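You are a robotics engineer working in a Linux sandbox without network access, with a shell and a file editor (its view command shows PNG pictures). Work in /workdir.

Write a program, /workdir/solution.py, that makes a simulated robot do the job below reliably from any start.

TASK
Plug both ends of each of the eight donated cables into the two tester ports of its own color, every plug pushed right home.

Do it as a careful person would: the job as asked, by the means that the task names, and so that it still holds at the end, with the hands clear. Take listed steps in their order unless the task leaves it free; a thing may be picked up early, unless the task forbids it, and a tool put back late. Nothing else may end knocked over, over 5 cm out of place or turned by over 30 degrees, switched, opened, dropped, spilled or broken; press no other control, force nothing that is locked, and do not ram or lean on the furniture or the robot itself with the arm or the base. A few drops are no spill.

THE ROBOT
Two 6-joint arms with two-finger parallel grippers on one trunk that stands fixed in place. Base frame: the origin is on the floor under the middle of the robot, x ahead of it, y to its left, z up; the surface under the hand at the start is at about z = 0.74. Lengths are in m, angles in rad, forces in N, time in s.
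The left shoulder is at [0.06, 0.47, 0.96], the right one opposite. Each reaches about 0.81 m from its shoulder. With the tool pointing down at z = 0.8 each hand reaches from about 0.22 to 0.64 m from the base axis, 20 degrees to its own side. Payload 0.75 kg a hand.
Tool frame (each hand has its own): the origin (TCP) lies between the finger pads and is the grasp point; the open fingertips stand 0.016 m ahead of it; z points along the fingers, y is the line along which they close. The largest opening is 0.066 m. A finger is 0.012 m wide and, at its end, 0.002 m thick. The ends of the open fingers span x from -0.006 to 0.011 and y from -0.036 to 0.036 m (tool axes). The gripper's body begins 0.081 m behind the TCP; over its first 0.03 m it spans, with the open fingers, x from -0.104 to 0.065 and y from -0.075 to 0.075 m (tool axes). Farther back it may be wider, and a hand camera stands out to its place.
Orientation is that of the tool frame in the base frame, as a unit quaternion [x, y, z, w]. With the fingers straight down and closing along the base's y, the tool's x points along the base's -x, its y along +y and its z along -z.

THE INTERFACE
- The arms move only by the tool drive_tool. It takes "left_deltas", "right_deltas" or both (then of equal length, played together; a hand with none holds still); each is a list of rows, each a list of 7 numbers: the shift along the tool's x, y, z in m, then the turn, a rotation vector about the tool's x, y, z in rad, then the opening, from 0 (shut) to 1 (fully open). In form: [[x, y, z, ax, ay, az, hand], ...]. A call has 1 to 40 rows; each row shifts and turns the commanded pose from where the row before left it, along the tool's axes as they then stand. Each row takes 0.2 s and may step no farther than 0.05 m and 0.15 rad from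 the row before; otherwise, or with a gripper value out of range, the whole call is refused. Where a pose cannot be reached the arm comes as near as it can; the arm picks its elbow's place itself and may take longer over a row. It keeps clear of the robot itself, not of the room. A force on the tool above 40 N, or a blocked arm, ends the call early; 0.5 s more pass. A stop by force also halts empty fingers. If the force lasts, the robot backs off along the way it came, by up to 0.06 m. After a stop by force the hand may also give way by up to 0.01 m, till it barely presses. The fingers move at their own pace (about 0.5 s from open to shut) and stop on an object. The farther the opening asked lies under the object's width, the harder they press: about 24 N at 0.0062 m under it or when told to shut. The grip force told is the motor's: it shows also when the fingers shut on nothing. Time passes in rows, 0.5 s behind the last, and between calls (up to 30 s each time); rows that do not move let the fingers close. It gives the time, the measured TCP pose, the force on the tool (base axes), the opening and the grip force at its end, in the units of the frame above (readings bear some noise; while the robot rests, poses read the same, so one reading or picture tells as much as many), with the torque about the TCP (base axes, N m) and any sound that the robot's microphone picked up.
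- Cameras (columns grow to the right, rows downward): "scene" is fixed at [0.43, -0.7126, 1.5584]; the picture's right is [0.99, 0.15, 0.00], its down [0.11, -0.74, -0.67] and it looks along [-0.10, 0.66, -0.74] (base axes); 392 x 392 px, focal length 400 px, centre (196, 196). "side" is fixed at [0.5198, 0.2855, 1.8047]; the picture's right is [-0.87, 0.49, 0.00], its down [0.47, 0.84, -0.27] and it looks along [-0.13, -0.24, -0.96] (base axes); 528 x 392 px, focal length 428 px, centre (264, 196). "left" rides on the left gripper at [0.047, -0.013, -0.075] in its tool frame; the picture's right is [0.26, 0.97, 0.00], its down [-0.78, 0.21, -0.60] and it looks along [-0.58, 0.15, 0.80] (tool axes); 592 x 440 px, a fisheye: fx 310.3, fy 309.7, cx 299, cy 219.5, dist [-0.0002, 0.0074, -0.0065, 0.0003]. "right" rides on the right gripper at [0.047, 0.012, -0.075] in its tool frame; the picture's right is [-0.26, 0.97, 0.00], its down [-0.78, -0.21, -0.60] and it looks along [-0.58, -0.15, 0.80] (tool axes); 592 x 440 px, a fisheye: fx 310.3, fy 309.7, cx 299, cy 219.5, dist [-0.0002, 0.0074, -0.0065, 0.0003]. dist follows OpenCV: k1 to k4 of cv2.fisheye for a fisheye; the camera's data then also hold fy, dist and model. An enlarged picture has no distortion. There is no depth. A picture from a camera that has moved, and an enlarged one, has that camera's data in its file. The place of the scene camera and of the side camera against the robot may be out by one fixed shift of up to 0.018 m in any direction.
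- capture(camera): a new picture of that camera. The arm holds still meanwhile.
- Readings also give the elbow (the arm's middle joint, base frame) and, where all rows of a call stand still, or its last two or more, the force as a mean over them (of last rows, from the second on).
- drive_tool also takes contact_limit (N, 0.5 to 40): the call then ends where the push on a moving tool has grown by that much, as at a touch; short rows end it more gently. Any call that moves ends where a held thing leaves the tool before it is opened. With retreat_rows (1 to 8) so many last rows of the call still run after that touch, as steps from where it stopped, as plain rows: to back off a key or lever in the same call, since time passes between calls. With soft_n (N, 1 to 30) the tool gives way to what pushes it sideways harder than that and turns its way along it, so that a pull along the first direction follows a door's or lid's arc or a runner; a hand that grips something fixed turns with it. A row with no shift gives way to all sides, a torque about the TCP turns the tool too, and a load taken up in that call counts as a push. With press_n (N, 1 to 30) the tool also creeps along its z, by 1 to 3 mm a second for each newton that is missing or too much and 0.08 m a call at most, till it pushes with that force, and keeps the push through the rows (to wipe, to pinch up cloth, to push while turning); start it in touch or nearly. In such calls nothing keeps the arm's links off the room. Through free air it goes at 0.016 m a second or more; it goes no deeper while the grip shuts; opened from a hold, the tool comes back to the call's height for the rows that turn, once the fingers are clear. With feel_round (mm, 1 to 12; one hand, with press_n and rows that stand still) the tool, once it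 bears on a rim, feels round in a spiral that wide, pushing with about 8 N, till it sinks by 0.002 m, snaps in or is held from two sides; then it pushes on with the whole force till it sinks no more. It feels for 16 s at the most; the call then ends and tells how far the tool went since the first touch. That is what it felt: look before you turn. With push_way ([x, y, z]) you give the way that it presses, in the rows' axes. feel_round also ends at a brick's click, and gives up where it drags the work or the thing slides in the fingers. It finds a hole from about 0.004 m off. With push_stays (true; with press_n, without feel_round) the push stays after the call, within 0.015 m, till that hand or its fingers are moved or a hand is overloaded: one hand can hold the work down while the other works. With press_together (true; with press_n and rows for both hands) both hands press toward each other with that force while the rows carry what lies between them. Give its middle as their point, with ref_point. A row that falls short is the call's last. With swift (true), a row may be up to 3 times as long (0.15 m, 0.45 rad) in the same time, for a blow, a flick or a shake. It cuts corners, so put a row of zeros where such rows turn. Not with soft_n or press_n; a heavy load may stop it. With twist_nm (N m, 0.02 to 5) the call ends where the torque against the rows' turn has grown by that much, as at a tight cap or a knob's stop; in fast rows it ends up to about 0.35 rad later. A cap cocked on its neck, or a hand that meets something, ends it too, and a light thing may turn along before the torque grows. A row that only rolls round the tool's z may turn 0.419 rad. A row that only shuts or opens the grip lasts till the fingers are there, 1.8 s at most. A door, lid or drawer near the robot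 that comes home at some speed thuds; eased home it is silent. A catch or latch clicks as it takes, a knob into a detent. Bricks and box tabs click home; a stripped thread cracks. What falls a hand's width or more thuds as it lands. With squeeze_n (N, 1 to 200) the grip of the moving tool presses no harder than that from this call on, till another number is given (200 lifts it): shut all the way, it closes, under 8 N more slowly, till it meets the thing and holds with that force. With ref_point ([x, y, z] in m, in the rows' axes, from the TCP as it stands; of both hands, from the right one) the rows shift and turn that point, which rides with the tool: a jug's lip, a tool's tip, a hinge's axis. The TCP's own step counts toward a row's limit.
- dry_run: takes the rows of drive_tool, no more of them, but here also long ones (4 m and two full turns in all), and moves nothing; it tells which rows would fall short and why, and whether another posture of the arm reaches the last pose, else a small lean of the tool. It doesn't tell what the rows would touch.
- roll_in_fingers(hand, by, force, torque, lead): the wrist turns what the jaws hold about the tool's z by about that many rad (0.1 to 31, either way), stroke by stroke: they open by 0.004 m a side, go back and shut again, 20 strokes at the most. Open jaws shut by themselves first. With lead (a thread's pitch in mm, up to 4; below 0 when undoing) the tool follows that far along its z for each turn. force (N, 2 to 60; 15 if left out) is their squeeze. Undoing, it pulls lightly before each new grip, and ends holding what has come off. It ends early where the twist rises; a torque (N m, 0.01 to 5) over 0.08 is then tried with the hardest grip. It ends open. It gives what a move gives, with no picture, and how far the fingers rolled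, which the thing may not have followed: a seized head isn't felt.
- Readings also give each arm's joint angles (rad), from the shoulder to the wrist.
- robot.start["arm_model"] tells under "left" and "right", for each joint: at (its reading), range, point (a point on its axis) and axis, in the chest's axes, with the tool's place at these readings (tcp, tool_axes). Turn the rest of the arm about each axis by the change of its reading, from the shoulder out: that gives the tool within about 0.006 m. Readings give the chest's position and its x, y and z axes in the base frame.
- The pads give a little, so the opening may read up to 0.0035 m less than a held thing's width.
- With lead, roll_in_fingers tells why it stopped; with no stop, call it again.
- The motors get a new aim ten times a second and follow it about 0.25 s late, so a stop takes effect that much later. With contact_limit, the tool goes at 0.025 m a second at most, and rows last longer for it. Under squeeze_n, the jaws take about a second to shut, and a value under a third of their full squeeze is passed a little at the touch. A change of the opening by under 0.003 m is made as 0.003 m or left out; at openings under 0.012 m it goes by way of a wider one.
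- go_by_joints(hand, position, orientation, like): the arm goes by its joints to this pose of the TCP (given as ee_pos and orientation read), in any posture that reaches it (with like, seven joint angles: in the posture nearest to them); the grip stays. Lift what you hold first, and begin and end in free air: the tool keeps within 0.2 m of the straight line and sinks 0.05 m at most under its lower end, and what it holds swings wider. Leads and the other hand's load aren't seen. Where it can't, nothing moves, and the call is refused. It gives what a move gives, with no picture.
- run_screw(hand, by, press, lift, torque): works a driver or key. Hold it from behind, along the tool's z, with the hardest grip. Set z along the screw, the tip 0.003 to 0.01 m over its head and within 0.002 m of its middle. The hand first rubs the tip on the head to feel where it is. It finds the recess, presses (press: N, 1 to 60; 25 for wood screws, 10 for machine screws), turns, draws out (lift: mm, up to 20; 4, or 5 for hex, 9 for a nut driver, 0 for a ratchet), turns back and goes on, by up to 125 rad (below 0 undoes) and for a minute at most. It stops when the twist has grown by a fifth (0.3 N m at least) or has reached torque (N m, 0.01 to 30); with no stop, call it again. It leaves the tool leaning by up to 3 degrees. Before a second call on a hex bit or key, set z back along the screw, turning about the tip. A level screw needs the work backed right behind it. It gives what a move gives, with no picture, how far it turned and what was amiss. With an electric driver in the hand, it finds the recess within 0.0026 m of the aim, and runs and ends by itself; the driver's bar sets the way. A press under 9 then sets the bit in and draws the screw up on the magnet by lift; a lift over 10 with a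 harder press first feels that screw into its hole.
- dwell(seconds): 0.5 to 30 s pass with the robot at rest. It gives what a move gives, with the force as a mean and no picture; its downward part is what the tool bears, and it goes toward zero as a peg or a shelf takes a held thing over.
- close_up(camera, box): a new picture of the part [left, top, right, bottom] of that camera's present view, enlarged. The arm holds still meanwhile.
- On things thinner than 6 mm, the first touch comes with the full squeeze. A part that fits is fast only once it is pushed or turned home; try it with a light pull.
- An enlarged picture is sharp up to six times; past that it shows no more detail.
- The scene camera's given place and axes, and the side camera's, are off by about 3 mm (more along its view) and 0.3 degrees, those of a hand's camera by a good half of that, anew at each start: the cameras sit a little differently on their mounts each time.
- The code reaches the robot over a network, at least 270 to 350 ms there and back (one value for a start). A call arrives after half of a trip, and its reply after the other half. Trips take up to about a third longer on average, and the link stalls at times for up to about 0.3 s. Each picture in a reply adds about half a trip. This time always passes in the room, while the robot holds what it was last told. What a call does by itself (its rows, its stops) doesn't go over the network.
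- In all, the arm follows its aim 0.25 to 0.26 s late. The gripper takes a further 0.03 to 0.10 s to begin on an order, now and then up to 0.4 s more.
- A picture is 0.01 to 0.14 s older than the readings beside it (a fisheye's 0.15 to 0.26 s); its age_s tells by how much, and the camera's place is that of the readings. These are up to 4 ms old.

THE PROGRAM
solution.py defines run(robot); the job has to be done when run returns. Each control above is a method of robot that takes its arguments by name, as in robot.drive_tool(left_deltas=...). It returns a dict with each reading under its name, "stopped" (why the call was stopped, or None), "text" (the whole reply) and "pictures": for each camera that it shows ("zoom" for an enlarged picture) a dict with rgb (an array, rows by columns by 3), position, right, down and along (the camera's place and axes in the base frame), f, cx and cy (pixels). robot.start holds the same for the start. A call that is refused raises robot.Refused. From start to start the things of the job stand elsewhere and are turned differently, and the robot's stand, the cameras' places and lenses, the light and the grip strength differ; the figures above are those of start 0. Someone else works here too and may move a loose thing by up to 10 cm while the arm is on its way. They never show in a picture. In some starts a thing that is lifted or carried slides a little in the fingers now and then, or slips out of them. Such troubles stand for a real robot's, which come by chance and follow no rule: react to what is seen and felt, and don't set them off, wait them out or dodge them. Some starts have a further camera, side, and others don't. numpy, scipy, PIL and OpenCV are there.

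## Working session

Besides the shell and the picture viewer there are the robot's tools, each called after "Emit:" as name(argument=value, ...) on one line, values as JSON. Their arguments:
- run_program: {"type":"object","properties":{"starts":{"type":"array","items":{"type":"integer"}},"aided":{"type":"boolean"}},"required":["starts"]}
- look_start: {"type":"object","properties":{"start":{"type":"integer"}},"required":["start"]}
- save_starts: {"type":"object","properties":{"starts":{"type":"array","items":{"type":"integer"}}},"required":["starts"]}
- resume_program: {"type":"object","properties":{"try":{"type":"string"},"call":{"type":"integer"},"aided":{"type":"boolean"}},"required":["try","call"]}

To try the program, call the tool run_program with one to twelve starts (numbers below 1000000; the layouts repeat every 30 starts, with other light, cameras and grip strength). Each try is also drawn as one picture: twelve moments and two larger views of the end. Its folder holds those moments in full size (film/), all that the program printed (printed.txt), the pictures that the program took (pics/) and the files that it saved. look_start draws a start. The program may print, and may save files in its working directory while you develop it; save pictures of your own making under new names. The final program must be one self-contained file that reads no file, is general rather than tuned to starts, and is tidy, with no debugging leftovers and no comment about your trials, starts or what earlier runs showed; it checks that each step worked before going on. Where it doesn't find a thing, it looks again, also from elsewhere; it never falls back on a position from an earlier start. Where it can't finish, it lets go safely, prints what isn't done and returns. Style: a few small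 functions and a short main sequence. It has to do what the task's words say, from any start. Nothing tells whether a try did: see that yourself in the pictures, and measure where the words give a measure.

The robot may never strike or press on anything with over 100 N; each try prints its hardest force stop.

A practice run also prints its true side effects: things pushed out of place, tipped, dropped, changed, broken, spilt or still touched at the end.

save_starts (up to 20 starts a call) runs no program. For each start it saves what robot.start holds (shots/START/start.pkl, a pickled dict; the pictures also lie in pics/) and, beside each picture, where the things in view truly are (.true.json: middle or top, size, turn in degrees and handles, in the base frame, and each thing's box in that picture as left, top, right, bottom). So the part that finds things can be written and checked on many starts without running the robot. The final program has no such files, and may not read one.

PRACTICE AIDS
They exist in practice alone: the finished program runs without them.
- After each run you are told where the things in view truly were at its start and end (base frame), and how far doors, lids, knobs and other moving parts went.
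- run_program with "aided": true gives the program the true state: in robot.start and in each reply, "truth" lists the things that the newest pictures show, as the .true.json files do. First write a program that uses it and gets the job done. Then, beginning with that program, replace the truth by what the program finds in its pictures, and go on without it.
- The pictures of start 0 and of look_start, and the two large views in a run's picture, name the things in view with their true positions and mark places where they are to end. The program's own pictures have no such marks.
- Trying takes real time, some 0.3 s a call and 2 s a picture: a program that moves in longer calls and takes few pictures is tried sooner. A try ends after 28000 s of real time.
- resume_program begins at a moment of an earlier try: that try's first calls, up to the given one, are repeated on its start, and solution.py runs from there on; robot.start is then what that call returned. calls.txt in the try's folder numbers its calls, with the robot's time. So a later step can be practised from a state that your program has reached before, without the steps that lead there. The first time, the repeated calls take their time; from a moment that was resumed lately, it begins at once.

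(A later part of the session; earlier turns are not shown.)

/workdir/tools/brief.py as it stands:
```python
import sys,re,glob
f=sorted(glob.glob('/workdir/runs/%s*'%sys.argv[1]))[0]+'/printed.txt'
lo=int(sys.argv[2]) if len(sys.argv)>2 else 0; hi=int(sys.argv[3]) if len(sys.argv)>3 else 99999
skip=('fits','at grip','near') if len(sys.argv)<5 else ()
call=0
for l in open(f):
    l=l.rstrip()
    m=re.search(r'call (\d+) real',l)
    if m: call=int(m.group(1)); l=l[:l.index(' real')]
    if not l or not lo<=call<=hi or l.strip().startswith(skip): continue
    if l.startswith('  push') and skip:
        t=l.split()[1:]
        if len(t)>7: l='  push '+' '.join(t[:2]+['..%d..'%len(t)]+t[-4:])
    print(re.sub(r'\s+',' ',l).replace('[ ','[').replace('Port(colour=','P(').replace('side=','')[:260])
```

Emit:
run_program(starts=[66,74,81,84,86,87,46,47,48,50,53,55])

```text
start 66: the program ran to its end; ended at 2010 s after 1227 calls; force stops 1, the hardest at 41 N; side effects: none; picture: runs/031_start66/film.png
truly, at the start (base frame, m): red cable middle [0.329, 0.136, 0.744]; red plug middle [0.423, 0.173, 0.745], turned -74.0 degrees; red plug middle [0.428, 0.128, 0.745], turned -74.0 degrees; blue cable middle [0.25, 0.178, 0.743]; blue plug middle [0.345, 0.201, 0.747], turned -90.0 degrees; blue plug middle [0.352, 0.156, 0.747], turned -90.0 degrees; yellow cable middle [0.314, 0.061, 0.743]; yellow plug middle [0.413, 0.083, 0.746], turned -90.0 degrees; yellow plug middle [0.408, 0.038, 0.746], turned -90.0 degrees; green cable middle [0.343, -0.157, 0.744]; green plug middle [0.439, -0.134, 0.746], turned -89.0 degrees; green plug middle [0.443, -0.178, 0.746], turned -90.0 degrees; orange cable middle [0.295, -0.012, 0.743]; orange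 plug middle [0.406, 0.003, 0.747], turned -94.0 degrees; orange plug middle [0.397, -0.042, 0.747], turned -94.0 degrees; white cable middle [0.289, -0.206, 0.743]
truly, at the end (base frame, m): red cable middle [0.386, 0.254, 0.771]; red plug middle [0.48, 0.267, 0.792], turned -90.0 degrees; red plug middle [0.479, 0.222, 0.792], turned -90.0 degrees; blue cable middle [0.389, 0.148, 0.768]; blue plug middle [0.482, 0.177, 0.791], turned -90.0 degrees; blue plug middle [0.482, 0.132, 0.792], turned -89.0 degrees; yellow cable middle [0.388, 0.064, 0.775]; yellow plug middle [0.483, 0.087, 0.792], turned -90.0 degrees; yellow plug middle [0.482, 0.042, 0.792], turned -90.0 degrees; green cable middle [0.403, -0.064, 0.767]; green plug middle [0.48, -0.003, 0.792], turned -89.0 degrees; green plug middle [0.48, -0.048, 0.792], turned -89.0 degrees; orange cable middle [0.393, -0.103, 0.772]; orange plug middle [0.49, -0.138, 0.792], turned -90.0 degrees; orange plug middle [0.49, -0.093, 0.792], turned -90.0 degrees; white cable middle [0.414, -0.157, 0.766]

start 74: the program ran to its end; ended at 1805 s after 1084 calls; force stops 1, the hardest at 42 N; side effects: none; picture: runs/031_start74/film.png
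truly, at the start (base frame, m): red cable middle [0.269, 0.193, 0.743]; red plug middle [0.372, 0.179, 0.745], turned -110.0 degrees; red plug middle [0.35, 0.139, 0.745], turned -110.0 degrees; blue cable middle [0.25, 0.299, 0.743]; blue plug middle [0.344, 0.271, 0.747], turned -119.0 degrees; blue plug middle [0.327, 0.229, 0.747], turned -119.0 degrees; yellow cable middle [0.349, 0.118, 0.743]; yellow plug middle [0.446, 0.153, 0.746], turned -107.0 degrees; yellow plug middle [0.427, 0.112, 0.746], turned -107.0 degrees; green cable middle [0.326, -0.115, 0.745]; green plug middle [0.424, -0.09, 0.746], turned -90.0 degrees; green plug middle [0.423, -0.133, 0.746], turned -86.0 degrees; orange cable middle [0.308, -0.005, 0.743]; orange plug middle [0.419, 0.005, 0.747], turned -96.0 degrees; orange plug middle [0.408, -0.039, 0.747], turned -96.0 degrees; white cable middle [0.348, -0.178, 0.744]
truly, at the end (base frame, m): red cable middle [0.385, 0.243, 0.77]; red plug middle [0.48, 0.267, 0.792], turned -90.0 degrees; red plug middle [0.479, 0.223, 0.791], turned -90.0 degrees; blue cable middle [0.389, 0.15, 0.768]; blue plug middle [0.482, 0.178, 0.791], turned -90.0 degrees; blue plug middle [0.482, 0.132, 0.792], turned -90.0 degrees; yellow cable middle [0.403, 0.024, 0.784]; yellow plug middle [0.482, 0.087, 0.792], turned -90.0 degrees; yellow plug middle [0.482, 0.042, 0.792], turned -90.0 degrees; green cable middle [0.398, -0.061, 0.775]; green plug middle [0.48, -0.002, 0.792], turned -90.0 degrees; green plug middle [0.48, -0.048, 0.792], turned -89.0 degrees; orange cable middle [0.391, -0.129, 0.768]; orange plug middle [0.491, -0.092, 0.792], turned -90.0 degrees; orange plug middle [0.491, -0.138, 0.792], turned -90.0 degrees; white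 cable middle [0.421, -0.157, 0.782]

start 81: the program ran to its end; ended at 1415 s after 855 calls; force stops 0; side effects: none; picture: runs/031_start81/film.png
truly, at the start (base frame, m): red cable middle [0.358, 0.288, 0.743]; red plug middle [0.46, 0.269, 0.745], turned -112.0 degrees; red plug middle [0.436, 0.23, 0.745], turned -112.0 degrees; blue cable middle [0.363, 0.396, 0.743]; blue plug middle [0.46, 0.4, 0.747], turned -101.0 degrees; blue plug middle [0.458, 0.355, 0.747], turned -101.0 degrees; yellow cable middle [0.385, 0.179, 0.743]; yellow plug middle [0.486, 0.19, 0.746], turned -92.0 degrees; yellow plug middle [0.477, 0.16, 0.746], turned -89.0 degrees; green cable middle [0.372, -0.016, 0.743]; green plug middle [0.466, 0.011, 0.746], turned -88.0 degrees; green plug middle [0.474, -0.034, 0.746], turned -88.0 degrees; orange cable middle [0.355, 0.117, 0.743]; orange plug middle [0.462, 0.096, 0.747], turned -113.0 degrees; orange plug middle [0.446, 0.061, 0.747], turned -110.0 degrees; white cable middle [0.374, -0.132, 0.743]
truly, at the end (base frame, m): red cable middle [0.435, 0.342, 0.772]; red plug middle [0.53, 0.368, 0.792], turned -90.0 degrees; red plug middle [0.529, 0.322, 0.792], turned -90.0 degrees; blue cable middle [0.439, 0.251, 0.769]; blue plug middle [0.532, 0.277, 0.792], turned -90.0 degrees; blue plug middle [0.532, 0.232, 0.792], turned -89.0 degrees; yellow cable middle [0.438, 0.164, 0.775]; yellow plug middle [0.532, 0.188, 0.792], turned -90.0 degrees; yellow plug middle [0.532, 0.142, 0.792], turned -90.0 degrees; green cable middle [0.435, 0.077, 0.772]; green plug middle [0.53, 0.098, 0.792], turned -90.0 degrees; green plug middle [0.53, 0.052, 0.792], turned -90.0 degrees; orange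 cable middle [0.438, -0.025, 0.771]; orange plug middle [0.541, 0.008, 0.792], turned -91.0 degrees; orange plug middle [0.54, -0.038, 0.792], turned -90.0 degrees; white cable middle [0.438, -0.103, 0.776]

start 84: the program ran to its end; ended at 1490 s after 928 calls; force stops 0; side effects: none; picture: runs/031_start84/film.png
truly, at the start (base frame, m): red cable middle [0.259, 0.16, 0.743]; red plug middle [0.362, 0.154, 0.745], turned -105.0 degrees; red plug middle [0.343, 0.112, 0.745], turned -105.0 degrees; blue cable middle [0.346, 0.229, 0.743]; blue plug middle [0.442, 0.244, 0.747], turned -94.0 degrees; blue plug middle [0.445, 0.198, 0.747], turned -94.0 degrees; yellow cable middle [0.348, 0.079, 0.743]; yellow plug middle [0.449, 0.098, 0.746], turned -94.0 degrees; yellow plug middle [0.439, 0.054, 0.746], turned -94.0 degrees; green cable middle [0.349, -0.141, 0.745]; green plug middle [0.429, -0.086, 0.746], turned -71.0 degrees; green plug middle [0.452, -0.126, 0.746], turned -70.0 degrees; orange cable middle [0.308, -0.038, 0.743]; orange plug middle [0.412, 0.003, 0.747], turned -80.0 degrees; orange plug middle [0.414, -0.042, 0.747], turned -80.0 degrees; white cable middle [0.329, -0.194, 0.743]
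truly, at the end (base frame, m): red cable middle [0.385, 0.242, 0.772]; red plug middle [0.48, 0.267, 0.792], turned -90.0 degrees; red plug middle [0.479, 0.222, 0.792], turned -90.0 degrees; blue cable middle [0.388, 0.153, 0.769]; blue plug middle [0.482, 0.177, 0.792], turned -90.0 degrees; blue plug middle [0.482, 0.132, 0.792], turned -90.0 degrees; yellow cable middle [0.389, 0.058, 0.774]; yellow plug middle [0.483, 0.088, 0.792], turned -90.0 degrees; yellow plug middle [0.483, 0.042, 0.792], turned -90.0 degrees; green cable middle [0.385, -0.024, 0.772]; green plug middle [0.48, -0.003, 0.792], turned -90.0 degrees; green plug middle [0.479, -0.048, 0.792], turned -90.0 degrees; orange cable middle [0.39, -0.128, 0.768]; orange plug middle [0.49, -0.093, 0.792], turned -90.0 degrees; orange plug middle [0.491, -0.138, 0.792], turned -90.0 degrees; white cable middle [0.388, -0.203, 0.771]

start 86: the program ran to its end; ended at 1569 s after 982 calls; force stops 1, the hardest at 40 N; side effects: none; picture: runs/031_start86/film.png
truly, at the start (base frame, m): red cable middle [0.404, 0.231, 0.743]; red plug middle [0.494, 0.282, 0.745], turned -73.0 degrees; red plug middle [0.501, 0.237, 0.745], turned -73.0 degrees; blue cable middle [0.378, 0.393, 0.743]; blue plug middle [0.474, 0.413, 0.747], turned -91.0 degrees; blue plug middle [0.479, 0.368, 0.747], turned -91.0 degrees; yellow cable middle [0.354, 0.162, 0.743]; yellow plug middle [0.454, 0.184, 0.746], turned -90.0 degrees; yellow plug middle [0.448, 0.139, 0.746], turned -90.0 degrees; green cable middle [0.335, -0.051, 0.744]; green plug middle [0.408, 0.012, 0.746], turned -63.0 degrees; green plug middle [0.437, -0.024, 0.746], turned -64.0 degrees; orange cable middle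 [0.371, 0.092, 0.743]; orange plug middle [0.482, 0.106, 0.747], turned -94.0 degrees; orange plug middle [0.473, 0.061, 0.747], turned -94.0 degrees; white cable middle [0.326, -0.085, 0.744]
truly, at the end (base frame, m): red cable middle [0.435, 0.341, 0.771]; red plug middle [0.53, 0.367, 0.792], turned -90.0 degrees; red plug middle [0.529, 0.323, 0.792], turned -90.0 degrees; blue cable middle [0.437, 0.259, 0.773]; blue plug middle [0.532, 0.278, 0.792], turned -90.0 degrees; blue plug middle [0.532, 0.233, 0.792], turned -90.0 degrees; yellow cable middle [0.439, 0.167, 0.772]; yellow plug middle [0.533, 0.188, 0.792], turned -90.0 degrees; yellow plug middle [0.533, 0.143, 0.792], turned -89.0 degrees; green cable middle [0.437, 0.084, 0.769]; green plug middle [0.53, 0.098, 0.792], turned -90.0 degrees; green plug middle [0.53, 0.053, 0.792], turned -90.0 degrees; orange cable middle [0.438, -0.028, 0.773]; orange plug middle [0.539, 0.008, 0.792], turned -90.0 degrees; orange plug middle [0.541, -0.037, 0.792], turned -90.0 degrees; white cable middle [0.441, -0.098, 0.767]

start 87: the program ran to its end; ended at 1581 s after 954 calls; force stops 0; side effects: none; picture: runs/031_start87/film.png
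truly, at the start (base frame, m): red cable middle [0.252, 0.085, 0.743]; red plug middle [0.322, 0.161, 0.745], turned -55.0 degrees; red plug middle [0.342, 0.12, 0.745], turned -55.0 degrees; blue cable middle [0.274, 0.282, 0.743]; blue plug middle [0.371, 0.269, 0.747], turned -111.0 degrees; blue plug middle [0.361, 0.225, 0.747], turned -111.0 degrees; yellow cable middle [0.326, 0.104, 0.745]; yellow plug middle [0.423, 0.125, 0.746], turned -89.0 degrees; yellow plug middle [0.418, 0.079, 0.746], turned -89.0 degrees; green cable middle [0.338, -0.125, 0.743]; green plug middle [0.431, -0.094, 0.746], turned -86.0 degrees; green plug middle [0.44, -0.139, 0.746], turned -86.0 degrees; orange cable middle [0.324, -0.017, 0.743]; orange plug middle [0.435, -0.009, 0.747], turned -97.0 degrees; orange plug middle [0.423, -0.053, 0.747], turned -97.0 degrees; white cable middle [0.263, -0.193, 0.744]
truly, at the end (base frame, m): red cable middle [0.408, 0.199, 0.773]; red plug middle [0.48, 0.267, 0.792], turned -89.0 degrees; red plug middle [0.479, 0.222, 0.792], turned -87.0 degrees; blue cable middle [0.388, 0.151, 0.771]; blue plug middle [0.482, 0.178, 0.792], turned -90.0 degrees; blue plug middle [0.482, 0.132, 0.792], turned -90.0 degrees; yellow cable middle [0.4, 0.09, 0.774]; yellow plug middle [0.482, 0.088, 0.792], turned -91.0 degrees; yellow plug middle [0.483, 0.043, 0.792], turned -91.0 degrees; green cable middle [0.385, -0.023, 0.773]; green plug middle [0.48, -0.003, 0.792], turned -90.0 degrees; green plug middle [0.48, -0.048, 0.792], turned -90.0 degrees; orange cable middle [0.39, -0.128, 0.768]; orange plug middle [0.49, -0.093, 0.792], turned -90.0 degrees; orange plug middle [0.491, -0.138, 0.792], turned -90.0 degrees; white cable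 middle [0.389, -0.203, 0.773]

start 46: the program ran to its end; ended at 1454 s after 904 calls; force stops 0; side effects: none; picture: runs/031_start46/film.png
truly, at the start (base frame, m): red cable middle [0.257, 0.239, 0.743]; red plug middle [0.359, 0.221, 0.745], turned -112.0 degrees; red plug middle [0.336, 0.182, 0.745], turned -112.0 degrees; blue cable middle [0.256, 0.319, 0.743]; blue plug middle [0.354, 0.315, 0.747], turned -105.0 degrees; blue plug middle [0.348, 0.27, 0.747], turned -105.0 degrees; yellow cable middle [0.319, 0.149, 0.743]; yellow plug middle [0.421, 0.143, 0.746], turned -106.0 degrees; yellow plug middle [0.403, 0.101, 0.746], turned -105.0 degrees; green cable middle [0.32, -0.053, 0.743]; green plug middle [0.416, -0.035, 0.746], turned -93.0 degrees; green plug middle [0.42, -0.081, 0.746], turned -93.0 degrees; orange cable middle [0.334, 0.024, 0.743]; orange plug middle [0.443, 0.047, 0.747], turned -90.0 degrees; orange plug middle [0.437, 0.002, 0.747], turned -90.0 degrees; white cable middle [0.325, -0.167, 0.743]
truly, at the end (base frame, m): red cable middle [0.385, 0.292, 0.772]; red plug middle [0.48, 0.317, 0.792], turned -90.0 degrees; red plug middle [0.479, 0.273, 0.792], turned -90.0 degrees; blue cable middle [0.388, 0.2, 0.768]; blue plug middle [0.482, 0.227, 0.791], turned -90.0 degrees; blue plug middle [0.482, 0.182, 0.792], turned -89.0 degrees; yellow cable middle [0.388, 0.114, 0.775]; yellow plug middle [0.483, 0.138, 0.792], turned -90.0 degrees; yellow plug middle [0.483, 0.093, 0.792], turned -89.0 degrees; green cable middle [0.385, 0.028, 0.772]; green plug middle [0.48, 0.048, 0.792], turned -90.0 degrees; green plug middle [0.48, 0.003, 0.792], turned -90.0 degrees; orange cable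 middle [0.393, -0.073, 0.774]; orange plug middle [0.491, -0.087, 0.792], turned -90.0 degrees; orange plug middle [0.491, -0.042, 0.792], turned 72.0 degrees; white cable middle [0.389, -0.152, 0.774]

start 47: the program ran to its end; ended at 1555 s after 954 calls; force stops 0; side effects: none; picture: runs/031_start47/film.png
truly, at the start (base frame, m): red cable middle [0.29, 0.152, 0.743]; red plug middle [0.36, 0.23, 0.745], turned -54.0 degrees; red plug middle [0.378, 0.188, 0.745], turned -54.0 degrees; blue cable middle [0.329, 0.29, 0.743]; blue plug middle [0.42, 0.327, 0.747], turned -81.0 degrees; blue plug middle [0.433, 0.283, 0.747], turned -81.0 degrees; yellow cable middle [0.258, 0.122, 0.745]; yellow plug middle [0.36, 0.136, 0.746], turned -93.0 degrees; yellow plug middle [0.348, 0.088, 0.746], turned -95.0 degrees; green cable middle [0.329, -0.074, 0.743]; green plug middle [0.423, -0.049, 0.746], turned -89.0 degrees; green plug middle [0.43, -0.094, 0.746], turned -89.0 degrees; orange cable middle [0.327, 0.058, 0.743]; orange plug middle [0.438, 0.053, 0.747], turned -104.0 degrees; orange plug middle [0.421, 0.011, 0.747], turned -104.0 degrees; white cable middle [0.318, -0.189, 0.743]
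truly, at the end (base frame, m): red cable middle [0.385, 0.292, 0.771]; red plug middle [0.48, 0.317, 0.792], turned -90.0 degrees; red plug middle [0.479, 0.272, 0.792], turned -90.0 degrees; blue cable middle [0.388, 0.201, 0.769]; blue plug middle [0.482, 0.228, 0.792], turned -90.0 degrees; blue plug middle [0.482, 0.182, 0.792], turned -90.0 degrees; yellow cable middle [0.388, 0.114, 0.776]; yellow plug middle [0.483, 0.138, 0.792], turned -90.0 degrees; yellow plug middle [0.482, 0.093, 0.792], turned -90.0 degrees; green cable middle [0.385, 0.027, 0.773]; green plug middle [0.48, 0.048, 0.792], turned -90.0 degrees; green plug middle [0.48, 0.002, 0.792], turned -89.0 degrees; orange cable middle [0.39, -0.074, 0.77]; orange plug middle [0.491, -0.042, 0.792], turned -90.0 degrees; orange plug middle [0.491, -0.088, 0.792], turned -90.0 degrees; white cable middle [0.393, -0.137, 0.77]

start 48: the program ran to its end; ended at 1721 s after 1039 calls; force stops 0; side effects: none; picture: runs/031_start48/film.png
truly, at the start (base frame, m): red cable middle [0.276, 0.168, 0.743]; red plug middle [0.364, 0.223, 0.745], turned -70.0 degrees; red plug middle [0.372, 0.178, 0.745], turned -70.0 degrees; blue cable middle [0.294, 0.274, 0.743]; blue plug middle [0.385, 0.311, 0.747], turned -81.0 degrees; blue plug middle [0.398, 0.267, 0.747], turned -81.0 degrees; yellow cable middle [0.274, 0.095, 0.744]; yellow plug middle [0.37, 0.13, 0.746], turned -78.0 degrees; yellow plug middle [0.363, 0.111, 0.746], turned -66.0 degrees; green cable middle [0.297, -0.077, 0.743]; green plug middle [0.389, -0.044, 0.746], turned -84.0 degrees; green plug middle [0.4, -0.088, 0.746], turned -84.0 degrees; orange cable middle [0.271, 0.05, 0.744]; orange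 plug middle [0.377, 0.033, 0.747], turned -109.0 degrees; orange plug middle [0.368, 0.006, 0.747], turned -105.0 degrees; white cable middle [0.294, -0.162, 0.743]
truly, at the end (base frame, m): red cable middle [0.385, 0.292, 0.77]; red plug middle [0.48, 0.317, 0.792], turned -90.0 degrees; red plug middle [0.479, 0.272, 0.791], turned -90.0 degrees; blue cable middle [0.388, 0.2, 0.769]; blue plug middle [0.482, 0.227, 0.792], turned -90.0 degrees; blue plug middle [0.482, 0.182, 0.792], turned -89.0 degrees; yellow cable middle [0.406, 0.075, 0.792]; yellow plug middle [0.482, 0.137, 0.792], turned -89.0 degrees; yellow plug middle [0.482, 0.093, 0.792], turned -90.0 degrees; green cable middle [0.386, 0.027, 0.769]; green plug middle [0.48, 0.048, 0.792], turned -90.0 degrees; green plug middle [0.48, 0.002, 0.791], turned -90.0 degrees; orange cable middle [0.439, -0.013, 0.793]; orange plug middle [0.49, -0.087, 0.792], turned -90.0 degrees; orange plug middle [0.49, -0.043, 0.792], turned -89.0 degrees; white cable middle [0.389, -0.153, 0.772]

start 50: the program ran to its end; ended at 1481 s after 926 calls; force stops 0; side effects: none; picture: runs/031_start50/film.png
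truly, at the start (base frame, m): red cable middle [0.306, 0.274, 0.743]; red plug middle [0.41, 0.282, 0.745], turned -98.0 degrees; red plug middle [0.396, 0.238, 0.745], turned -98.0 degrees; blue cable middle [0.292, 0.338, 0.743]; blue plug middle [0.385, 0.367, 0.747], turned -86.0 degrees; blue plug middle [0.394, 0.322, 0.747], turned -86.0 degrees; yellow cable middle [0.333, 0.194, 0.743]; yellow plug middle [0.435, 0.196, 0.746], turned -101.0 degrees; yellow plug middle [0.42, 0.153, 0.746], turned -101.0 degrees; green cable middle [0.346, -0.015, 0.743]; green plug middle [0.44, 0.013, 0.746], turned -87.0 degrees; green plug middle [0.448, -0.031, 0.746], turned -87.0 degrees; orange cable middle [0.338, 0.099, 0.743]; orange plug middle [0.449, 0.107, 0.747], turned -97.0 degrees; orange plug middle [0.438, 0.063, 0.747], turned -97.0 degrees; white cable middle [0.313, -0.102, 0.743]
truly, at the end (base frame, m): red cable middle [0.435, 0.343, 0.77]; red plug middle [0.53, 0.368, 0.792], turned -90.0 degrees; red plug middle [0.529, 0.323, 0.791], turned -90.0 degrees; blue cable middle [0.439, 0.251, 0.768]; blue plug middle [0.532, 0.278, 0.792], turned -90.0 degrees; blue plug middle [0.532, 0.232, 0.792], turned -89.0 degrees; yellow cable middle [0.438, 0.164, 0.774]; yellow plug middle [0.533, 0.188, 0.792], turned -90.0 degrees; yellow plug middle [0.533, 0.143, 0.792], turned -90.0 degrees; green cable middle [0.435, 0.077, 0.772]; green plug middle [0.53, 0.098, 0.792], turned -90.0 degrees; green plug middle [0.53, 0.053, 0.792], turned -90.0 degrees; orange cable middle [0.439, -0.026, 0.771]; orange plug middle [0.541, 0.008, 0.792], turned -91.0 degrees; orange plug middle [0.541, -0.037, 0.792], turned -90.0 degrees; white cable middle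 [0.439, -0.103, 0.773]

start 53: the program ran to its end; ended at 1680 s after 1064 calls; force stops 0; side effects: none; picture: runs/031_start53/film.png
truly, at the start (base frame, m): red cable middle [0.307, 0.235, 0.743]; red plug middle [0.411, 0.228, 0.745], turned -107.0 degrees; red plug middle [0.391, 0.187, 0.745], turned -107.0 degrees; blue cable middle [0.305, 0.374, 0.743]; blue plug middle [0.401, 0.356, 0.747], turned -113.0 degrees; blue plug middle [0.389, 0.313, 0.747], turned -113.0 degrees; yellow cable middle [0.276, 0.148, 0.743]; yellow plug middle [0.378, 0.141, 0.746], turned -106.0 degrees; yellow plug middle [0.359, 0.099, 0.746], turned -106.0 degrees; green cable middle [0.269, -0.047, 0.743]; green plug middle [0.365, -0.027, 0.746], turned -92.0 degrees; green plug middle [0.37, -0.072, 0.746], turned -92.0 degrees; orange cable middle [0.334, 0.011, 0.743]; orange plug middle [0.438, 0.05, 0.747], turned -81.0 degrees; orange plug middle [0.439, 0.005, 0.747], turned -81.0 degrees; white cable middle [0.291, -0.18, 0.743]
truly, at the end (base frame, m): red cable middle [0.385, 0.296, 0.772]; red plug middle [0.48, 0.317, 0.792], turned -90.0 degrees; red plug middle [0.479, 0.272, 0.792], turned -90.0 degrees; blue cable middle [0.387, 0.209, 0.771]; blue plug middle [0.481, 0.227, 0.792], turned -90.0 degrees; blue plug middle [0.482, 0.182, 0.791], turned -89.0 degrees; yellow cable middle [0.389, 0.114, 0.775]; yellow plug middle [0.483, 0.138, 0.792], turned -90.0 degrees; yellow plug middle [0.483, 0.092, 0.792], turned -90.0 degrees; green cable middle [0.385, 0.026, 0.772]; green plug middle [0.48, 0.048, 0.792], turned -90.0 degrees; green plug middle [0.48, 0.002, 0.792], turned -89.0 degrees; orange cable middle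 [0.389, -0.074, 0.769]; orange plug middle [0.49, -0.043, 0.792], turned -90.0 degrees; orange plug middle [0.49, -0.088, 0.792], turned -90.0 degrees; white cable middle [0.389, -0.152, 0.772]

start 55: the program ran to its end; ended at 1537 s after 935 calls; force stops 0; side effects: none; picture: runs/031_start55/film.png
truly, at the start (base frame, m): red cable middle [0.305, 0.218, 0.743]; red plug middle [0.408, 0.23, 0.745], turned -95.0 degrees; red plug middle [0.397, 0.186, 0.745], turned -95.0 degrees; blue cable middle [0.333, 0.323, 0.743]; blue plug middle [0.425, 0.355, 0.747], turned -85.0 degrees; blue plug middle [0.436, 0.31, 0.747], turned -85.0 degrees; yellow cable middle [0.352, 0.108, 0.743]; yellow plug middle [0.446, 0.146, 0.746], turned -81.0 degrees; yellow plug middle [0.448, 0.1, 0.746], turned -81.0 degrees; green cable middle [0.308, -0.056, 0.743]; green plug middle [0.404, -0.039, 0.746], turned -94.0 degrees; green plug middle [0.407, -0.085, 0.746], turned -94.0 degrees; orange cable middle [0.319, 0.045, 0.743]; orange plug middle [0.43, 0.057, 0.747], turned -95.0 degrees; orange plug middle [0.42, 0.012, 0.747], turned -95.0 degrees; white cable middle [0.283, -0.16, 0.743]
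truly, at the end (base frame, m): red cable middle [0.385, 0.292, 0.771]; red plug middle [0.48, 0.317, 0.792], turned -90.0 degrees; red plug middle [0.479, 0.272, 0.792], turned -90.0 degrees; blue cable middle [0.389, 0.204, 0.768]; blue plug middle [0.482, 0.227, 0.792], turned -90.0 degrees; blue plug middle [0.482, 0.182, 0.792], turned -90.0 degrees; yellow cable middle [0.388, 0.115, 0.775]; yellow plug middle [0.483, 0.138, 0.792], turned -90.0 degrees; yellow plug middle [0.483, 0.092, 0.792], turned -89.0 degrees; green cable middle [0.385, 0.026, 0.771]; green plug middle [0.48, 0.047, 0.792], turned -90.0 degrees; green plug middle [0.48, 0.002, 0.792], turned -89.0 degrees; orange cable middle [0.39, -0.073, 0.768]; orange plug middle [0.491, -0.042, 0.792], turned -90.0 degrees; orange plug middle [0.491, -0.088, 0.792], turned -90.0 degrees; white cable middle [0.388, -0.152, 0.775]
```

```bash
cd /workdir && python3 tools/sum.py 031
```

```text
start46 real 2187 ['cpu 65'] {'clear': 5, 'moves': 8, 'insert': 16, 'snap': 16, 'spread': 2} OK
      
start47 real 2245 ['cpu 64'] {'clear': 4, 'moves': 5, 'insert': 16, 'snap': 16, 'press': 3, 'spread': 1} OK
      
start48 real 2657 ['cpu 75'] {'clear': 6, 'moves': 10, 'wait': 1, 'insert': 16, 'snap': 16, 'press': 3} OK
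      ora@893:the arm fell short
start50 real 2144 ['cpu 60'] {'clear': 6, 'moves': 6, 'insert': 16, 'snap': 16, 'press': 1} OK
      
start53 real 2469 ['cpu 73'] {'clear': 5, 'moves': 8, 'insert': 17, 'snap': 16, 'spread': 1, 'press': 5} OK
      pin@411:the arm fell short
start55 real 2194 ['cpu 65'] {'clear': 6, 'moves': 8, 'insert': 16, 'snap': 15, 'spread': 1, 'press': 1} OK
      
start66 real 2995 ['cpu 99'] {'clear': 7, 'moves': 13, 'insert': 18, 'snap': 15, 'spread': 1, 'press': 3} NOT DONE white-l
      red@22:stopped in row 5 (left hand): the ; whi@1089:the fingers don't hold the plug by; whi@1110:the fingers missed the plug; whi@1131:the plug is out of reach x6
start74 real 2679 ['cpu 87'] {'clear': 7, 'moves': 13, 'insert': 20, 'snap': 16, 'wait': 1, 'spread': 4} OK
      gre@556:the arm fell short; whi@691:the arm fell short; whi@731:the plug has swung in the fingers x2; whi@776:the plug doesn't show in the finge x2
start81 real 2064 ['cpu 55'] {'clear': 4, 'moves': 5, 'insert': 16, 'snap': 16, 'spread': 1, 'press': 1} OK
      
start84 real 2156 ['cpu 70'] {'clear': 8, 'moves': 10, 'insert': 16, 'snap': 16, 'spread': 3, 'wait': 1} OK
      yel@320:mirage
start86 real 2300 ['cpu 69'] {'clear': 4, 'moves': 6, 'insert': 18, 'snap': 14, 'spread': 1, 'press': 2, 'wait': 1} OK
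      whi@491:the plug doesn't show in the finge; whi@511:the plug has swung in the fingers
start87 real 2317 ['cpu 73'] {'clear': 8, 'moves': 10, 'insert': 16, 'snap': 16, 'wait': 1, 'spread': 1, 'press': 1} OK
      
Counter({'the plug is out of reach': 6, 'the arm fell short': 4, 'the plug has swung in the fing': 3, "the plug doesn't show in the f": 3, 'stopped in row 5 (left hand): ': 1, "the fingers don't hold the plu": 1, 'the fingers missed the plug': 1, 'mirage': 1})
```

```bash
cd /workdir && ls runs/031_start66 | grep -v '^state_' && ls runs/031_start66/film && python3 tools/brief.py 031_start66 | cut -c1-260 | tail -70
```

```text
calls.txt
film
film.png
log.pkl
pics
printed.txt
solution.py
00_0s.png
01_52s.png
02_113s.png
03_183s.png
04_283s.png
05_438s.png
06_667s.png
07_825s.png
08_1023s.png
09_1263s.png
10_1641s.png
11_2010s.png
 inspect USB-C [-60.2 -108.9 8.4 108.5 0.7 11.4] share 0.85
 inspect USB-C [-60.3 -108.9 8.3 -71.6 0.4 11.4] share 0.85
 to [-135. -110. 0.] right tilt 14 skew 45
 width 0.0 of 14.0 along -2.0 gaps [12. 12.]
 SETBACK the fingers missed the plug
white t=1874 call 1131
 port 1 [0. 0. 0. 0. 0. 0.] share 0.00
 port -1 [2.8 2.6 0. -0. 0. -10.7] share 0.32
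 survey 2 whi(-40 -93 22)
 inspect USB-C [-45.4 -93.9 7.8 -73.1 -0. 23. ] share 0.85
 SETBACK the plug is out of reach
white t=1887 call 1141
 port 1 [0. 0. 0. 0. 0. 0.] share 0.00
 port -1 [2.5 2.7 -0. -0. 0. -10.8] share 0.33
 survey 2 whi(-39 -92 22)
 inspect USB-C [-45.3 -93.8 7.9 -73.2 0. 23. ] share 0.85
 inspect USB-C [-45.5 -93.9 7.9 -73.1 -0.1 23. ] share 0.85
 SETBACK the plug is out of reach
orange t=1904 call 1154
 port 1 [-0.9 -0. 0.4 -0. 0.1 0.1] share 0.30
 port -1 [-0.6 0.1 0.3 -0. 0. 0. ] share 0.29
red t=1908 call 1157
 port 1 [-0.2 0.2 0. -0. 0. 0.7] share 0.30
 port -1 [-0.2 0.1 -0. -0. -0. -0.3] share 0.28
blue t=1915 call 1161
 port 1 [-0.1 -0.2 -0.2 0. -0. -1.2] share 0.33
 port -1 [0. -0.1 -0. -0. -0. 0.6] share 0.30
yellow t=1919 call 1164
 port 1 [-0.3 0.3 0.2 0. 0. -0.8] share 0.26
 port -1 [-0.6 0.3 0.3 0. 0.1 -0.5] share 0.28
pink t=1922 call 1167
 port 1 [-0.1 0.2 0.1 -0. 0. -0.3] share 0.29
 port -1 [-0.7 0.2 0.3 0. 0.1 -1.3] share 0.28
purple t=1930 call 1171
 port 1 [0.1 0.2 0.2 -0. 0. -0.5] share 0.28
 port -1 [-0.5 0.2 0.2 0. 0.1 -1.5] share 0.28
green t=1933 call 1174
 port 1 [0.2 -0.1 -0. 0. -0. 1.7] share 0.38
 port -1 [-0.1 -0.2 0.1 0. 0. 0.5] share 0.34
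white t=1938 call 1177
 port 1 [0. 0. 0. 0. 0. 0.] share 0.00
 port -1 [2.7 2.6 -0. -0. 0. -10.7] share 0.33
 survey 2 whi(-35 -92 22)
 inspect USB-C [-45.6 -93.9 8. 106.6 0.3 23. ] share 0.85
 SETBACK the plug is out of reach
white t=1953 call 1187
 port 1 [0. 0. 0. 0. 0. 0.] share 0.00
 port -1 [2.7 2.6 -0. -0. 0. -10.7] share 0.33
 survey 2 whi(-40 -92 22)
 inspect USB-C [-45.4 -93.9 7.7 -73.1 -0.1 23. ] share 0.85
 SETBACK the plug is out of reach
white t=1967 call 1197
 port 1 [0. 0. 0. 0. 0. 0.] share 0.00
 port -1 [2.7 2.6 -0. -0. 0. -10.9] share 0.33
 survey 2 whi(-40 -92 22)
 inspect USB-C [-45.3 -93.8 7.8 -73.2 -0. 23. ] share 0.85
 inspect USB-C [-45.4 -93.9 7.8 -73.2 0. 23. ] share 0.85
 SETBACK the plug is out of reach
white t=1984 call 1210
 port 1 [0. 0. 0. 0. 0. 0.] share 0.00
 port -1 [2.8 2.5 -0. -0. 0. -10.7] share 0.33
 survey 2 whi(-40 -93 22)
 inspect USB-C [-45.1 -93.9 7.7 -73.2 -0.2 23. ] share 0.85
 inspect USB-C [-45.5 -93.9 7.8 -73.2 -0.1 23. ] share 0.85
 SETBACK the plug is out of reach
orange t=2001 call 1223
 port 1 [-0.7 0.1 0.4 -0. 0.1 -0.3] share 0.30
 port -1 [-0.4 0.2 0.3 -0. 0. -0.1] share 0.29
Not done: the white plug in the left port isn't home.
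cpu 99
```

View /workdir/runs/031_start66/film.png

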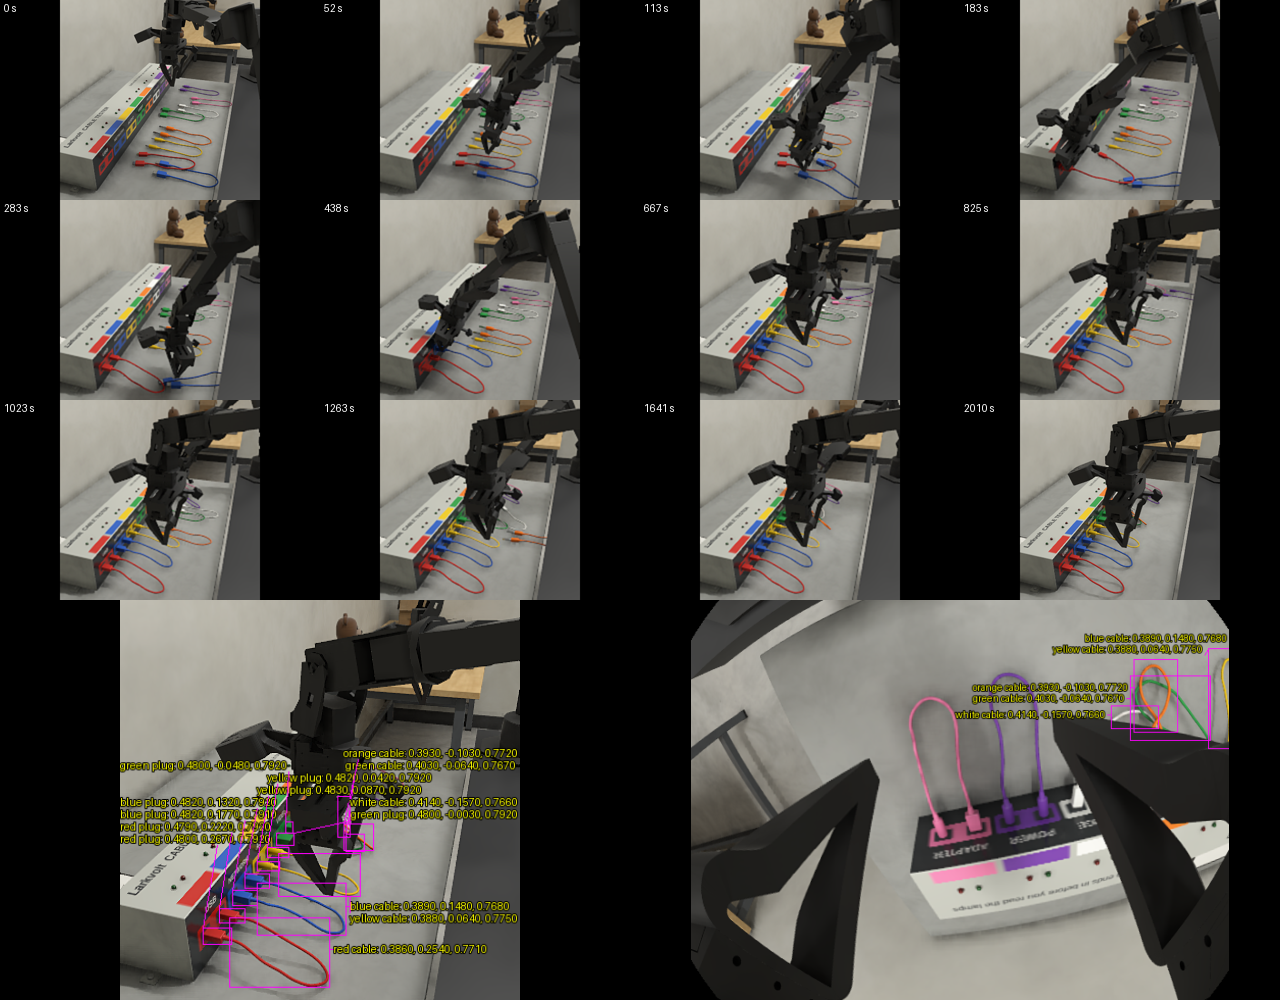

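```bash
cd /workdir && python3 tools/brief.py 031_start66 600 1135 | cut -c1-250; cat tools/stack.sh; sed -n 1,30p tools/maps.py
```

```text
purple t=990 call 612
 survey 2 gre(-43 -111 15) whi(-105 -163 0) whi(-111 -120 -7) pur(-198 -354 -97)
 inspect barrel [-198.7 -352.4 6.4 -0. -0. -94.4] share 0.91
 insert P(6, -1) right effort 26 tilt 20 roll 0
 width 11.4 of 12.8 along -2.0 gaps [12. 12.]
 measure [-0.2 0.6 0.3 -0. -0.2 -0. ] share 0.28
 measure [0.3 -0.1 0.5 -0. -0.4 -0. ] share 0.28
 push 0.6,0.8,-0.8@0/8 1.5,0.6,-0.4@0/9 ..13.. 10.3,0.4,-0.9@4/12 11.7,0.3,-0.5@5/11 13.6,0.1,-0.1@5/14 no
purple t=1063 call 655
 port 1 [0.5 0.4 0.2 -0. 0. -0.8] share 0.28
 port -1 [-5.2 0.4 0. -0. 0. -0.6] share 0.28
 askew [-5. 0.4 -0.3 0. -0.9 -0.2] [5. 0.3 0.1] share 0.28
 press width 5.2 tilt 14 [-0. -0.6 0. 0.2 0.1 -0.1]
 push 5.1,-0.2,-0.7@0/8 5.2,-0.0,-0.9@2/11 ..10.. 6.9,0.4,-1.1@10/21 8.2,0.5,-1.4@12/22 9.9,0.3,-0.4@13/24 SNAP
purple t=1097 call 678
 port 1 [-0.1 0.3 0.2 -0. 0. -0.6] share 0.28
 port -1 [-0.6 0.5 0.1 -0. 0. -0.9] share 0.28
green t=1099 call 681
 survey 2 gre(-51 -65 -7) gre(-45 -109 0) ora(-95 71 -7) ora(-104 28 0) whi(-112 -124 -15)
 clear orange
 inspect large jack [-98.9 72.6 7.4 0. -0. -7.3] share 0.93
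 to [-215. 70. 0.] left tilt 14 skew 0
 width 13.5 of 14.7 along -2.0 gaps [12. 12.]
green t=1138 call 698
 survey 2 gre(-51 -63 0) gre(-45 -110 -7) ora(-186 33 15) ora(-209 73 7) whi(-112 -124 -15)
 clear orange
 inspect large jack [-189.8 33.5 7.4 0. -0. 13.2] share 0.93
 to [-215. 30. 0.] right tilt 14 skew 0
 width 13.7 of 14.7 along -2.0 gaps [12. 12.]
green t=1172 call 715
 survey 2 gre(-52 -65 0) gre(-46 -109 0) ora(-212 26 0) ora(-207 74 7) whi(-112 -124 -15)
 inspect video [-54.9 -63.1 5.9 -0. -0. 0.9] share 0.96
 insert P(3, 1) right effort 37 tilt 45 roll 0
 width 19.9 of 21.0 along -2.0 gaps [12. 12.]
 measure [0.2 0.3 0.2 0.1 -0.1 -0. ] share 0.57
 measure [-0. 0.3 -0.4 -0. -2.5 0. ] share 0.53
 push 0.7,0.4,0.2@0/13 1.2,1.0,0.2@0/15 ..16.. 5.5,1.1,0.1@17/25 5.7,1.3,-0.0@19/23 9.5,0.8,0.2@21/24 SNAP
green t=1246 call 757
 survey 2 gre(-36 -113 -45) ora(-212 28 0) ora(-207 74 7) whi(-122 -146 -52) whi(-96 -81 -45)
 missed by 11 762
 inspect video [-43.3 -108.2 5.9 -0. -0. -36.6] share 0.84
 to [-145. 20. 0.] right tilt 29 skew 0
 width 19.9 of 21.0 along -2.0 gaps [12. 12.]
green t=1278 call 773
 survey 2 gre(-115 -3 -22) ora(-234 106 15) whi(-158 -6 -59) whi(-180 -63 -45)
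 inspect video [-118.1 -2. 5.9 -0. -0. -19.7] share 0.90
 insert P(3, -1) right effort 31 tilt 45 roll 0
 width 19.9 of 21.0 along -2.0 gaps [12. 12.]
 measure [-0.1 0.1 0.7 0. -1.3 -0. ] share 0.45
 missed by 9 788
 measure [0.1 0.3 -0.1 0. -1. -0. ] share 0.54
 missed by 8 791
 push 0.7,-0.5,0.3@0/11 1.6,1.2,0.4@0/13 ..12.. 5.2,0.8,0.3@9/23 6.8,1.0,0.3@11/17 9.1,0.8,0.4@11/18 SNAP
green t=1338 call 811
 port 1 [0.1 0.1 -0.1 0. -0. 0.1] share 0.35
 port -1 [0. -0.2 0.2 0. 0. 0.9] share 0.33
white t=1340 call 814
 survey 2 whi(-97 -32 -59) whi(-171 -72 -67)
 inspect USB-C [-172.4 -70.1 5. -0. -0. -68.5] share 0.78
 insert P(5, -1) right effort 26 tilt 20 roll 0
 width 12.9 of 14.0 along -2.0 gaps [12. 12.]
 measure [0.3 0.4 0.1 0. -0.1 -0. ] share 0.20
 measure [-1. -0.4 -0.5 0. -0.6 0. ] share 0.27
 push -0.8,0.5,0.1@0/10 0.0,0.9,0.0@0/12 ..11.. 2.1,0.6,0.2@9/24 3.8,0.5,0.0@11/19 5.6,0.4,-0.0@10/23 SNAP
white t=1399 call 849
 survey 2 whi(-27 -42 -15)
 inspect USB-C [-27.4 -46.7 -1.7 -2.6 8.2 -9.8] share 0.72
 insert P(5, 1) right effort 27 tilt 29 roll 0
 width 13.0 of 14.0 along -2.0 gaps [12. 12.]
 measure [-7.1 0. 5. 0. 14.1 0. ] share 0.22
 measure [7.9 -0.7 -1.9 -0. -25.3 0. ] share 0.24
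 push 1.0,0.2,0.2@0/6 3.6,-0.2,-0.0@0/8 ..17.. 7.3,1.8,-1.1@20/25 7.6,1.7,-1.0@22/28 9.1,1.7,-0.7@24/28 no
white t=1469 call 892
 port 1 [0. 0. 0. 0. 0. 0.] share 0.00
 port -1 [-0.7 0.9 0. 0. 0. -2.9] share 0.24
 survey 2 whi(-21 -82 -7)
 inspect USB-C [-21.5 -82.8 9.4 12.2 11.1 -3. ] share 0.69
 insert P(5, 1) right effort 27 tilt 40 roll 0
 width 12.9 of 14.0 along -2.0 gaps [12. 12.]
 measure [0.9 0.3 -0.1 -0.1 -0.7 0. ] share 0.41
 measure [0.4 0.2 0.3 -0. 0.1 -0. ] share 0.31
 push -1.0,1.1,-0.5@0/8 -0.5,1.2,-0.5@1/9 ..14.. 2.2,0.8,-0.8@10/18 4.5,0.9,-0.5@12/15 4.8,0.9,-0.6@11/20 SNAP
white t=1534 call 934
 port 1 [-1.9 0.3 0. -0. 0. -0.7] share 0.30
 port -1 [-0.8 1.2 -0.1 -0. -0. -4.2] share 0.19
orange t=1536 call 937
 survey 6 ora(-235 107 15)
 missed by 9 954
 inspect large jack [-236.8 106.7 7.4 0. -0. 14.1] share 0.84
 to [-155. -60. 0.] right tilt -10 skew 0
 width 5.2 of 14.7 along -21.0 gaps [12. 5.]
orange t=1601 call 965
 survey 2 ora(-155 -67 -7) ora(-176 -36 37)
 inspect large jack [-178.6 -36.8 7.4 -0. -0. 41.2] share 0.93
 insert P(4, 1) right effort 29 tilt 25 roll 12
 width 13.3 of 14.7 along -2.0 gaps [12. 12.]
 measure [0.1 0.6 0.4 0. -0.1 -0. ] share 0.35
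 measure [-0.1 0.1 0. -0. 0.3 -0. ] share 0.34
 push 0.4,0.6,0.3@0/9 2.0,1.3,0.0@0/10 ..26.. 24.3,0.6,1.5@21/25 27.7,0.9,1.4@17/26 29.0,1.0,1.0@14/27 SNAP
orange t=1681 call 1016
 survey 2 ora(-66 -98 -59)
 inspect large jack [-71.7 -95.2 11.8 -0.8 10.9 -57.1] share 0.54
 insert P(4, -1) right effort 28 tilt 29 roll 0
 width 13.7 of 14.7 along -2.0 gaps [12. 12.]
 measure [0.5 -0.1 0.2 0. 0.2 0. ] share 0.24
 measure [-0.2 0.3 0.2 0. 0.3 0. ] share 0.30
 push 0.5,-0.1,1.0@0/8 2.3,0.4,0.2@0/9 ..25.. 25.7,0.8,0.2@11/19 27.8,0.6,0.2@11/21 29.5,1.0,-0.1@10/17 SNAP
orange t=1762 call 1066
 port 1 [-1. 0.3 0.4 -0. 0.1 -0.6] share 0.30
 port -1 [-0.5 0.5 0.3 -0. 0. -0.8] share 0.28
red t=1764 call 1069
 port 1 [-0.1 0.1 0. -0. 0. 0.3] share 0.30
 port -1 [-0.1 0.1 -0.1 -0. -0. -0.1] share 0.28
blue t=1772 call 1073
 port 1 [-0.1 0.1 -0.2 0. -0. -1.1] share 0.33
 port -1 [0. 0.1 -0.1 -0. -0. 0.4] share 0.30
yellow t=1775 call 1076
 port 1 [-0.3 0.2 0.2 0. 0. -0.7] share 0.26
 port -1 [-0.5 0.2 0.3 0. 0.1 -0.2] share 0.28
pink t=1778 call 1079
 port 1 [-0.1 0.4 0.1 -0. 0. -0.3] share 0.30
 port -1 [-0.6 0.4 0.2 0. 0.1 -1.6] share 0.28
purple t=1786 call 1083
 port 1 [-0.1 0.3 0.2 -0. 0. -0.7] share 0.28
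 port -1 [-0.7 0.3 0.2 0. 0.1 -1.6] share 0.28
green t=1789 call 1086
 port 1 [0.2 -0.1 -0. 0. -0. 1.7] share 0.38
 port -1 [-0.2 0.7 0.1 0. 0. -1.9] share 0.33
white t=1794 call 1089
 port 1 [0. 0. 0. 0. 0. 0.] share 0.00
 port -1 [-0.8 1.5 -0. -0. -0. -5.2] share 0.24
 survey 2 whi(-31 -125 -15)
 inspect USB-C [-33.7 -126.3 2.5 -93.5 -2.7 -12.3] share 0.78
 insert P(5, 1) right effort 33 tilt 25 roll 0
 width 9.4 of 14.0 along -2.0 gaps [12. 12.]
 SETBACK the fingers don't hold the plug by its sides
 even path [0.85 0.53 1.86 -0.77 0.71 1.63] [0.51 0.46 2.48 2.53 0.77 -1.8 ]
white t=1839 call 1110
 port 1 [0. 0. 0. 0. 0. 0.] share 0.00
 port -1 [-1.1 1.7 0.1 0. 0. -6.4] share 0.21
 survey 2 whi(-52 -109 7)
 inspect USB-C [-60.2 -108.9 8.4 108.5 0.7 11.4] share 0.85
 inspect USB-C [-60.3 -108.9 8.3 -71.6 0.4 11.4] share 0.85
 to [-135. -110. 0.] right tilt 14 skew 45
 width 0.0 of 14.0 along -2.0 gaps [12. 12.]
 SETBACK the fingers missed the plug
white t=1874 call 1131
 port 1 [0. 0. 0. 0. 0. 0.] share 0.00
 port -1 [2.8 2.6 0. -0. 0. -10.7] share 0.32
 survey 2 whi(-40 -93 22)
 inspect USB-C [-45.4 -93.9 7.8 -73.1 -0. 23. ] share 0.85
 SETBACK the plug is out of reach
#!/bin/bash
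# stack.sh "args1" "args2" ...: stacks maps
cd /workdir; i=0; for a in "$@"; do python3 tools/maps.py $a >/dev/null; cp v/a.png /tmp/st$i.png; i=$((i+1)); done
python3 -c "
from PIL import Image
I=[Image.open('/tmp/st%d.png'%k) for k in range($i)]; c=Image.new('RGB',(max(a.width for a in I),sum(a.height for a in I))); y=0
for a in I: c.paste(a,(0,y)); y+=a.height
c.save('v/a.png')"
"""usage: maps.py run calls [y0 y1] [cols] -> v/a.png: top views of full pictures"""
import sys; sys.path[:0]=['/workdir','/workdir/tools']
from dev import *
import core
P=pictures(sys.argv[1]); want=set()
for part in sys.argv[2].split(','):
    a=[int(x) for x in part.split('-')]; want|=set(range(a[0],a[-1]+1))
y0,y1=(float(sys.argv[3]),float(sys.argv[4])) if len(sys.argv)>4 else (-450,450)
cols=int(sys.argv[5]) if len(sys.argv)>5 else 3
ims=[]; last=-9
for n,(f,e) in P.items():
    if n in want and e['kind']=='look' and abs(e['tool'][2,3]-0.19)<0.015 and e['tool'][0,3]<-0.235:
        v=view_of((f,e)); x,y=np.meshgrid(np.arange(20,-380,-1.)/1000,np.arange(y1,y0,-1.)/1000,indexing='ij')
        im=v.sample(v.project(np.dstack([x,y,0*x+0.004]))); im=(np.clip(im/np.percentile(im,99.5),0,1)*255).astype(np.uint8)
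        for yy in range(int(np.ceil(y0/100))*100,int(y1),100): cv2.putText(im,str(yy),(int(y1-yy)-10,395),0,0.35,(0,255,255),1); cv2.line(im,(int(y1-yy),380),(int(y1-yy),386),(0,255,255))
        for xx in (100,200,300): cv2.line(im,(0,20+xx),(6,20+xx),(0,255,255))
        cv2.putText(im,str(n),(3,15),0,0.5,(0,255,255),1); ims.append(im)
save(grid(ims,cols),"v/a.png",float(sys.argv[6]) if len(sys.argv)>6 else 0.7); print(len(ims))
```

```bash
cd /workdir && python3 tools/maps.py 031_start66 1-1230 -400 150 4 0.7
```

```text
42
```

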